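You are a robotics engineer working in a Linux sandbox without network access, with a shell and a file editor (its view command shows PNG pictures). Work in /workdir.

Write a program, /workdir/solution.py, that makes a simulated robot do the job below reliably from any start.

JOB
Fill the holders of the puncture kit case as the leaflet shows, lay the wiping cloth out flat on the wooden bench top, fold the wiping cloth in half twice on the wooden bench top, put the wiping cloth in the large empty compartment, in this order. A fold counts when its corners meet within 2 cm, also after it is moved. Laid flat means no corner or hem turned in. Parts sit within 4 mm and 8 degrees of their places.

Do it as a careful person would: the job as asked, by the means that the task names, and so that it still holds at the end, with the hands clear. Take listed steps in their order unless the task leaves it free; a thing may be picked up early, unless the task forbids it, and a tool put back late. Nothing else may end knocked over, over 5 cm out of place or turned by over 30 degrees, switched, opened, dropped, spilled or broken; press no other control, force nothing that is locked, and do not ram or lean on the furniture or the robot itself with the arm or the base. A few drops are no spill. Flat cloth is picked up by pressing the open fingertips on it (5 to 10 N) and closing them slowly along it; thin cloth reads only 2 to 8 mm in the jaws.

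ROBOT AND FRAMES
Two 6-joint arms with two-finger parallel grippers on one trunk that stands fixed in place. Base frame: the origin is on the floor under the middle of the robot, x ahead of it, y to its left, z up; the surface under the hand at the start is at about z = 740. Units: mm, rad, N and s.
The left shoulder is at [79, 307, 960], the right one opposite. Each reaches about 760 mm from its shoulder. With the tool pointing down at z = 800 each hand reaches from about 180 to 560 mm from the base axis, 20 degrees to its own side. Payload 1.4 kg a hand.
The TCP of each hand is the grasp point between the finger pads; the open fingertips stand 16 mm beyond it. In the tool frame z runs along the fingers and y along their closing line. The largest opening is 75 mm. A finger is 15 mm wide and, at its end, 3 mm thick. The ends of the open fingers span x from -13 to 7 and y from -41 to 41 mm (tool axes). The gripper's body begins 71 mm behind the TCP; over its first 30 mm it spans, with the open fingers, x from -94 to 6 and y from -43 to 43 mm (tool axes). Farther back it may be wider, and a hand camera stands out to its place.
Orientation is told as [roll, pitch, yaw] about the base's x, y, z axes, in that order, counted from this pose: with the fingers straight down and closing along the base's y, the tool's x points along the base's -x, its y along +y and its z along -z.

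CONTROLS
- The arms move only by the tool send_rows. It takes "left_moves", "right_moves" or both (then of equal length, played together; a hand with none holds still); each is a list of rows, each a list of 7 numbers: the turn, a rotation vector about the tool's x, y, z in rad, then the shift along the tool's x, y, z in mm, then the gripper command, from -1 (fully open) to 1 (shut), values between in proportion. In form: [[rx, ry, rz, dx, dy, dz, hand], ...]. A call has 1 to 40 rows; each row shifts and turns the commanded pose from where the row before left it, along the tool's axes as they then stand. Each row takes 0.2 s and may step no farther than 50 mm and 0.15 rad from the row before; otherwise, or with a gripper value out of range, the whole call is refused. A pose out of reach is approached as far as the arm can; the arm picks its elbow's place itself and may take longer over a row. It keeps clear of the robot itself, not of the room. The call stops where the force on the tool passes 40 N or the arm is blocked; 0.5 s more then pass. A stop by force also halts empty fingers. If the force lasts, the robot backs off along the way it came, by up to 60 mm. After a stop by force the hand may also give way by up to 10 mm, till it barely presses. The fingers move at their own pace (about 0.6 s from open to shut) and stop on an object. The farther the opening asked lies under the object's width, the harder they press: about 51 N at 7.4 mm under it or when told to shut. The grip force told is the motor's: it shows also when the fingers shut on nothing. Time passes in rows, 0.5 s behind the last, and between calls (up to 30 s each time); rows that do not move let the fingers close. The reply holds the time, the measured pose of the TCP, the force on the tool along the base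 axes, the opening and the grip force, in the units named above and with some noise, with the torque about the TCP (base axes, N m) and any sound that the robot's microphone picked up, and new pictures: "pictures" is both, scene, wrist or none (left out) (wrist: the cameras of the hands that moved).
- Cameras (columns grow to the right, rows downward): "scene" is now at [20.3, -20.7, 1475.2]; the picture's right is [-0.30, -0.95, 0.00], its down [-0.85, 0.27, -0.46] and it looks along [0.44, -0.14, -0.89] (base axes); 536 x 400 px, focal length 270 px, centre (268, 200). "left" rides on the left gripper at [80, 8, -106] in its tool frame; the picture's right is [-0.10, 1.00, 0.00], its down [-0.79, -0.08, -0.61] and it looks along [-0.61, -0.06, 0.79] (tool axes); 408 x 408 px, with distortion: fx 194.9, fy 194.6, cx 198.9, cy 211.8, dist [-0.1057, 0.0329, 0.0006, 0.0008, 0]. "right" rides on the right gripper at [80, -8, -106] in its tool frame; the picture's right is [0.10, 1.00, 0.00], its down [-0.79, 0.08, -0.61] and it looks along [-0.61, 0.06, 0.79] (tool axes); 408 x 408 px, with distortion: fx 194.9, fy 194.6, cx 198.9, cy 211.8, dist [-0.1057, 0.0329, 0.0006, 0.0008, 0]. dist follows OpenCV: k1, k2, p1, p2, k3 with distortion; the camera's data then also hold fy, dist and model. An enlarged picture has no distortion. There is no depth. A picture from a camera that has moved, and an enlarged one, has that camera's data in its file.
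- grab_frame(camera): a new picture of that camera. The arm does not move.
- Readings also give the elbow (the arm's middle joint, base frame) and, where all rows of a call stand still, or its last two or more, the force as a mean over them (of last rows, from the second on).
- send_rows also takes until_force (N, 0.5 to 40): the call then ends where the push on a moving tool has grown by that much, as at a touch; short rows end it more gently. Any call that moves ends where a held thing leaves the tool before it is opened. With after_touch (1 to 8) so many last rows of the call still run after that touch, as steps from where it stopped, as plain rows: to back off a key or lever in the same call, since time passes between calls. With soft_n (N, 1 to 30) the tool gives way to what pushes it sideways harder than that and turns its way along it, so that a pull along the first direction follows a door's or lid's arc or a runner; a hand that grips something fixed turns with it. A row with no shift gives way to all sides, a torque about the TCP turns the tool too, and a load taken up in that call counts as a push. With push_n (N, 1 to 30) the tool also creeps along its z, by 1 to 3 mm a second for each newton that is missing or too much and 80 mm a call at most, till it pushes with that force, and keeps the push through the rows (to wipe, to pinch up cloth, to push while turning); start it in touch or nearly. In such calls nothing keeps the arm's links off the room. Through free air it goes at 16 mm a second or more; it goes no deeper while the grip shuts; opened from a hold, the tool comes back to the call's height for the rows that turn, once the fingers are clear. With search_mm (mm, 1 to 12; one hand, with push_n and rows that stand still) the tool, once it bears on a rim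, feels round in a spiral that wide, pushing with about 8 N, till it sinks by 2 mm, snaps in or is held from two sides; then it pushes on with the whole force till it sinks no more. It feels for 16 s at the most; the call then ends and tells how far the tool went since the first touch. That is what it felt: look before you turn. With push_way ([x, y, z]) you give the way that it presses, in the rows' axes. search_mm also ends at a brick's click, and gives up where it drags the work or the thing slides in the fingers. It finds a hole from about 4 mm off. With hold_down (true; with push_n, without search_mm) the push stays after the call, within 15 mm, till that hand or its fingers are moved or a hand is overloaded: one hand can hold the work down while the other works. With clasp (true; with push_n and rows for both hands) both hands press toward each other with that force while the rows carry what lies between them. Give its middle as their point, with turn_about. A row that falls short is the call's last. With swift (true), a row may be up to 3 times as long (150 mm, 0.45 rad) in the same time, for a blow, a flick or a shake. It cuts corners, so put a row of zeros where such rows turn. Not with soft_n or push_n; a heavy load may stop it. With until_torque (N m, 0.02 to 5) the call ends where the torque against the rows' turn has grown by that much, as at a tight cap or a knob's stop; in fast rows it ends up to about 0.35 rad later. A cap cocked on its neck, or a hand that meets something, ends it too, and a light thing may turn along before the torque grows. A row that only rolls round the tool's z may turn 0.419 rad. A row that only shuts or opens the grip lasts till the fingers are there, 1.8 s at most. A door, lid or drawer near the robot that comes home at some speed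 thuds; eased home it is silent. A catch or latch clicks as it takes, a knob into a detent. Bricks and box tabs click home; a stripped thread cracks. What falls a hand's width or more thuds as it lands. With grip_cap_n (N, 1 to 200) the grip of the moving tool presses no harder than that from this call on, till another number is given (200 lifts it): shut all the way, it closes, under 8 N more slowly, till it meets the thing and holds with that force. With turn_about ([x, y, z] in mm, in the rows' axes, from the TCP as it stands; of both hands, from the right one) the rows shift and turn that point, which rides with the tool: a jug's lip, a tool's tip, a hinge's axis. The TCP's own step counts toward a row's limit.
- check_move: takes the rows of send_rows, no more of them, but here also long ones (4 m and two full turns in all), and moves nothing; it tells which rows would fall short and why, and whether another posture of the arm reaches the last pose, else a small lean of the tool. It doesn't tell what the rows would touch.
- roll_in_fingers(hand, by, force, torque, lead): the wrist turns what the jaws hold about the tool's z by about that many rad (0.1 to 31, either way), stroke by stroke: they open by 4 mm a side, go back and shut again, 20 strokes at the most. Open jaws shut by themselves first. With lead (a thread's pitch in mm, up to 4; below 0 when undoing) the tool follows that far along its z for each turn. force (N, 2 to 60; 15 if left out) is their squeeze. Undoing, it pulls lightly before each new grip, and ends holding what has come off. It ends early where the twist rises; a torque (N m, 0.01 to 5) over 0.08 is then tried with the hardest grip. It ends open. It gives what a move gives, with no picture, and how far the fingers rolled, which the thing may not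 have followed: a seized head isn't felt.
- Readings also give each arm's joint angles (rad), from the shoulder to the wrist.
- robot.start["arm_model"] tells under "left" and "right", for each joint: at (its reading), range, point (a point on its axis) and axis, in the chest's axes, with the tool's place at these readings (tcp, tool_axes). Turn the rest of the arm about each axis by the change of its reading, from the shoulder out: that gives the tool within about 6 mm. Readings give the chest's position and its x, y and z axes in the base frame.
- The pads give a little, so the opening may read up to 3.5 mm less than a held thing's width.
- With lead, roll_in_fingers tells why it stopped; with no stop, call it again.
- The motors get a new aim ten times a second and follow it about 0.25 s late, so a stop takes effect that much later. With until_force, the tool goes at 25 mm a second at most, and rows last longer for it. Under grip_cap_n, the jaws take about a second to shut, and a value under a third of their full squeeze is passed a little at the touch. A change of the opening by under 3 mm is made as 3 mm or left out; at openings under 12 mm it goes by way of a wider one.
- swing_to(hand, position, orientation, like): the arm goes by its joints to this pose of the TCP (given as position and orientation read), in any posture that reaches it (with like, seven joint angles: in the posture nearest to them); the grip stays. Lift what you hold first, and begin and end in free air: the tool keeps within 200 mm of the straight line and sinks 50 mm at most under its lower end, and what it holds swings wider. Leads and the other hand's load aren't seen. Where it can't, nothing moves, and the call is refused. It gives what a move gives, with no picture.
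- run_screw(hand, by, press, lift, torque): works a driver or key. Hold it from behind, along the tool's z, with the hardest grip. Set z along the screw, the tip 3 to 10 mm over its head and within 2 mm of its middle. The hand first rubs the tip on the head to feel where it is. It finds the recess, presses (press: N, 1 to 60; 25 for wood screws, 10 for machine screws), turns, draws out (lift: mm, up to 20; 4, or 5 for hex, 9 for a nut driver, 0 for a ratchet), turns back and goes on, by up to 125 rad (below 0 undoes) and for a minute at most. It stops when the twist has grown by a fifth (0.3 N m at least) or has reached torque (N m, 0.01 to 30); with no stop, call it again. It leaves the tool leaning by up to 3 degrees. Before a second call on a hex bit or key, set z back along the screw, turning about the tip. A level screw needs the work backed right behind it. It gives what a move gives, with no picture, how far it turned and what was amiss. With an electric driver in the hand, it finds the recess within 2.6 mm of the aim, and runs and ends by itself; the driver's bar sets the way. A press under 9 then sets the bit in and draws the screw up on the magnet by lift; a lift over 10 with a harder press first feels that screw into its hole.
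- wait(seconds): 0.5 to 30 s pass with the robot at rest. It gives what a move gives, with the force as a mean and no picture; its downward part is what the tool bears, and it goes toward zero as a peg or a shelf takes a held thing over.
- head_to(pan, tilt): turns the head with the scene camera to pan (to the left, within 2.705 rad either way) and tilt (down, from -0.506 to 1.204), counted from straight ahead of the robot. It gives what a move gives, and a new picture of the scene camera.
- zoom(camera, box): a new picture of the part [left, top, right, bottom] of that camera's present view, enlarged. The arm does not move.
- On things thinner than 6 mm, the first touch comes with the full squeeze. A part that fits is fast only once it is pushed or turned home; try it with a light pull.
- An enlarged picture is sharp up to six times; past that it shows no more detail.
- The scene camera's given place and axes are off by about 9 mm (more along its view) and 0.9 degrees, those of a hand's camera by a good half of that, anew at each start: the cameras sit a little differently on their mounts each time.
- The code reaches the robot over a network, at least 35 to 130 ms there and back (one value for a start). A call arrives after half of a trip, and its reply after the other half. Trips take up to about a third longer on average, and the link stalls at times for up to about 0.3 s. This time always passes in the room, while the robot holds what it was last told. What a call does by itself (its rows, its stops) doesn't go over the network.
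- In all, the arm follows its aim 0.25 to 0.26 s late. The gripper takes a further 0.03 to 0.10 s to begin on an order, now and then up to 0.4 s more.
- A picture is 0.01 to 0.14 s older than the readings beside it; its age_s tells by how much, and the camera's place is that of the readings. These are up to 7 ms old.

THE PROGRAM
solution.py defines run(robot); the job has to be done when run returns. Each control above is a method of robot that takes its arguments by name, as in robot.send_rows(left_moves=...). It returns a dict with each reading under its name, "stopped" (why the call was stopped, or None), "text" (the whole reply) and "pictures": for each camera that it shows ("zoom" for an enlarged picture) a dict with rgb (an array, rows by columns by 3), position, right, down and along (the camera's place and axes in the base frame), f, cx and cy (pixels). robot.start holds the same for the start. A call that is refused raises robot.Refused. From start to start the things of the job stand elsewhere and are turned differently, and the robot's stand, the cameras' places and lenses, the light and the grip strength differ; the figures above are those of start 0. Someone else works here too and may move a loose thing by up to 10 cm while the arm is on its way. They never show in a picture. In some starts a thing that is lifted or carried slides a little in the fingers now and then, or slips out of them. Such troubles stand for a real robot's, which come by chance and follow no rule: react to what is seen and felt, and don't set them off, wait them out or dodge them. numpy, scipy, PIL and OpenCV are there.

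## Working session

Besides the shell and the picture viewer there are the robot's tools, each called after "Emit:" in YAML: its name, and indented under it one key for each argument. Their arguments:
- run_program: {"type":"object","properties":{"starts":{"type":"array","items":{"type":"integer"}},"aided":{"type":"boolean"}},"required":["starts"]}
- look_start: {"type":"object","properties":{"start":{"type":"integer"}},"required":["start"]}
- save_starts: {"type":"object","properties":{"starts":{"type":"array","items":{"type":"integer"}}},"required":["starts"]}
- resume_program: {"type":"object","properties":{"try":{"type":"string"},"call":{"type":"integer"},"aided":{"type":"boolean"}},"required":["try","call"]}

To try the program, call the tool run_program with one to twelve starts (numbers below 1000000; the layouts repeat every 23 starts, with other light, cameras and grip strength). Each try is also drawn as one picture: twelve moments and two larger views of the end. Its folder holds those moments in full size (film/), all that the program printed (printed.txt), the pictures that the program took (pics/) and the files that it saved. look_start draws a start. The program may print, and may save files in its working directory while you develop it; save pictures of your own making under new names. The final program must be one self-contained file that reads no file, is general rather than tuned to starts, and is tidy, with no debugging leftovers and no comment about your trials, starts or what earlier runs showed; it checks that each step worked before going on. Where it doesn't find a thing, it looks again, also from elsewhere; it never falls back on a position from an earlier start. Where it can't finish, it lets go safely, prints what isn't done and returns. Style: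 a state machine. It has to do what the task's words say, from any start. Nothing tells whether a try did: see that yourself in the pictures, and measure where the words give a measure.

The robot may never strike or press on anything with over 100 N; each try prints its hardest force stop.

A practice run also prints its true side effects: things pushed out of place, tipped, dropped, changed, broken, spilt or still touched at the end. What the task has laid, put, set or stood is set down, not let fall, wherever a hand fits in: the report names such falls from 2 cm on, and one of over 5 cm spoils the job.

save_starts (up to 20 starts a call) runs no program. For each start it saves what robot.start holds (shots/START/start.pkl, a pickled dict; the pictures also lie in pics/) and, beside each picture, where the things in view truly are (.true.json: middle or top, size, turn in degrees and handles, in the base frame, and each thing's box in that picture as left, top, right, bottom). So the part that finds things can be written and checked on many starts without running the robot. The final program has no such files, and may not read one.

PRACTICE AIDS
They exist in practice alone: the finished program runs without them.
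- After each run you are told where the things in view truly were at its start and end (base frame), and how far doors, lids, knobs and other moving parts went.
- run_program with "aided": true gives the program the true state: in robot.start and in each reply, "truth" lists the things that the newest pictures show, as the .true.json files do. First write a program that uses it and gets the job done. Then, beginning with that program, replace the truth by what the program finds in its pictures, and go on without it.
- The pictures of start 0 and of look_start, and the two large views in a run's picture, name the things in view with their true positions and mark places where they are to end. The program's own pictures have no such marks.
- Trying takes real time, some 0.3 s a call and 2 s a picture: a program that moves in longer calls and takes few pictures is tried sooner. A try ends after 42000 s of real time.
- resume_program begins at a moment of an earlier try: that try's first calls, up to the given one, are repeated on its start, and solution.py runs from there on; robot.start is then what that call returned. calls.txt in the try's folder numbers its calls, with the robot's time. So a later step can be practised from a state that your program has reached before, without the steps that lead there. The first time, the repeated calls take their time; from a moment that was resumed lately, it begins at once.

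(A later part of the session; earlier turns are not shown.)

View /workdir/tmp/m.png

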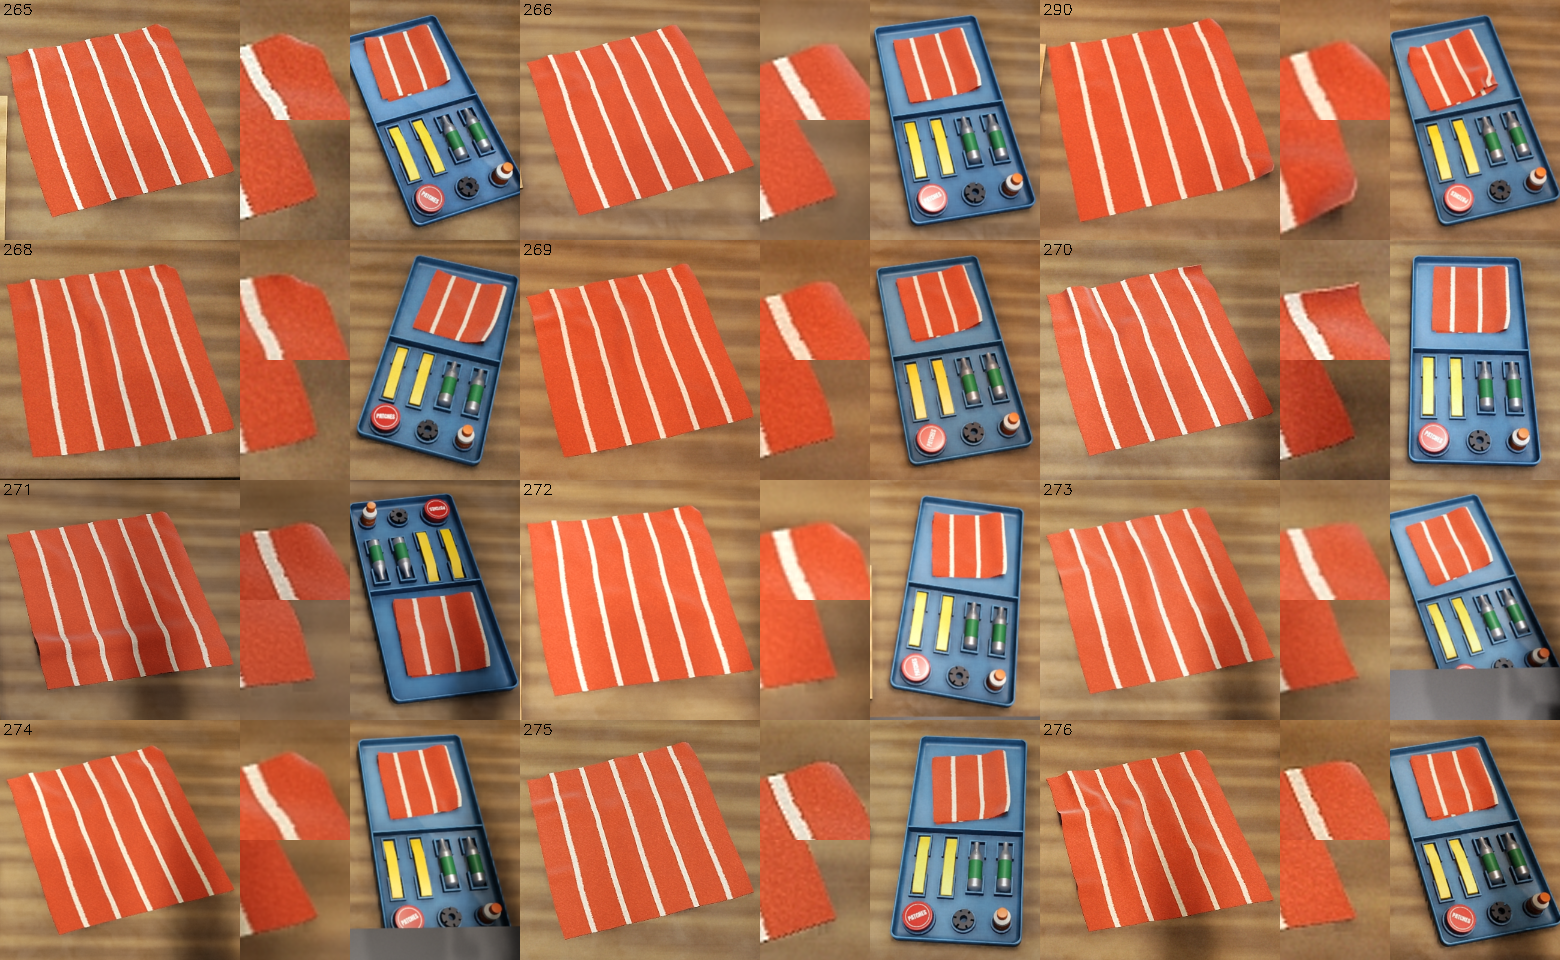

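```bash
cd /workdir; cmp solution.py tmp/solution_144.py && python3 -m py_compile solution.py && head -24 solution.py; echo ...; grep -n -i -E "open\(|pickle|np\.load|imwrite|imread|truth|debug|trial|todo|layout [0-9]|start [0-9]|run [0-9]|print\(" solution.py; echo ...; tail -60 solution.py; cat runs/14[45]_*/printed.txt | sort | uniq -c
```

```text
"""Pack a puncture kit: fill the holders, then spread, fold and stow the wiping cloth.

Lengths are in mm and angles in rad. A pose is a 4 x 4 matrix in the base frame.
"""
from collections import Counter, namedtuple
from contextlib import suppress
from copy import copy
from functools import cached_property
from itertools import chain, combinations, islice, product
from operator import itemgetter

import cv2
import numpy as np
from scipy import ndimage
from scipy.spatial import ConvexHull, cKDTree
from scipy.spatial.transform import Rotation

HANDS = ("left", "right")
BENCH_Z = 740.0
EX, EY, EZ = np.eye(3)
by_first = itemgetter(0)


# ----------------------------------------------------------------------------- geometry
...
2761:                print(f"Setback in {state.__name__}: {setback}")
2797:        print("Not done: " + "; ".join(undone) + "." if undone else "The kit is packed.")
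2869:    def reopen(self):
...
        self.cloth = ClothWork(self.rig, self.filler.layout.board)
        self._slide_aside(380)
        return self.spread

    def spread(self):
        self.done = 2 if self.cloth.spread() else 1
        return self.fold_once if self.done == 2 else self.spread

    def fold_once(self):
        self.cloth.fold_once()
        return self.inspect

    def fold_twice(self):
        self.cloth.fold_twice()
        return self.inspect

    def inspect(self):
        """See whether the cloth has the folds that it should have by now."""
        folds = self.cloth.look().folds
        if not folds or folds + 2 < self.done:
            return self.reopen
        self.done = folds + 2
        return self.fold_twice if folds == 1 else self.stow

    def reopen(self):
        self.done = 1
        self._let_go()
        self.cloth.begin(-1)
        return self.spread

    def stow(self):
        self.bench.refind_case("right")
        self.cloth.stow()
        return self.check_stow

    def check_stow(self):
        """See that the cloth lies within the compartment."""
        view = self.bench.view_from_above("right", COMPARTMENT_X)
        case = self.bench.resight_case("right", view)
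        overhang = self.cloth.overhang(view, self.rig.calibration.case() if case is None else case)
        if overhang is None:
            return self.free_cloth
        if overhang > 10 + 2 * self.visits["check_stow"]:
            return self.stow
        self.done = 5
        return self.restore

    def free_cloth(self):
        """The cloth was lost on its way, maybe on the case's wall: slide the case from under it."""
        self._slide_aside(470)
        return self.inspect

    def restore(self):
        self.bench.slide_case(self.home)
        self.home = None
        return self.survey


def run(robot):
    Job(robot).run()
      2 Setback in pick: the gas cartridge is not where it was seen
      1 Setback in pick: the tyre lever is not where it was seen
      1 Setback in pick: the tyre lever was not gripped
      1 Setback in place: a move was stopped: stopped in row 7 (left hand): the held thing left the tool; the commanded pose is now the measured one
      1 Setback in place: a move was stopped: stopped in row 8 (left hand): the held thing left the tool; the commanded pose is now the measured one
      2 Setback in place: the glue bottle does not sit in its holder
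      2 Setback in place: the tyre lever does not sit in its holder
     24 The kit is packed.
```

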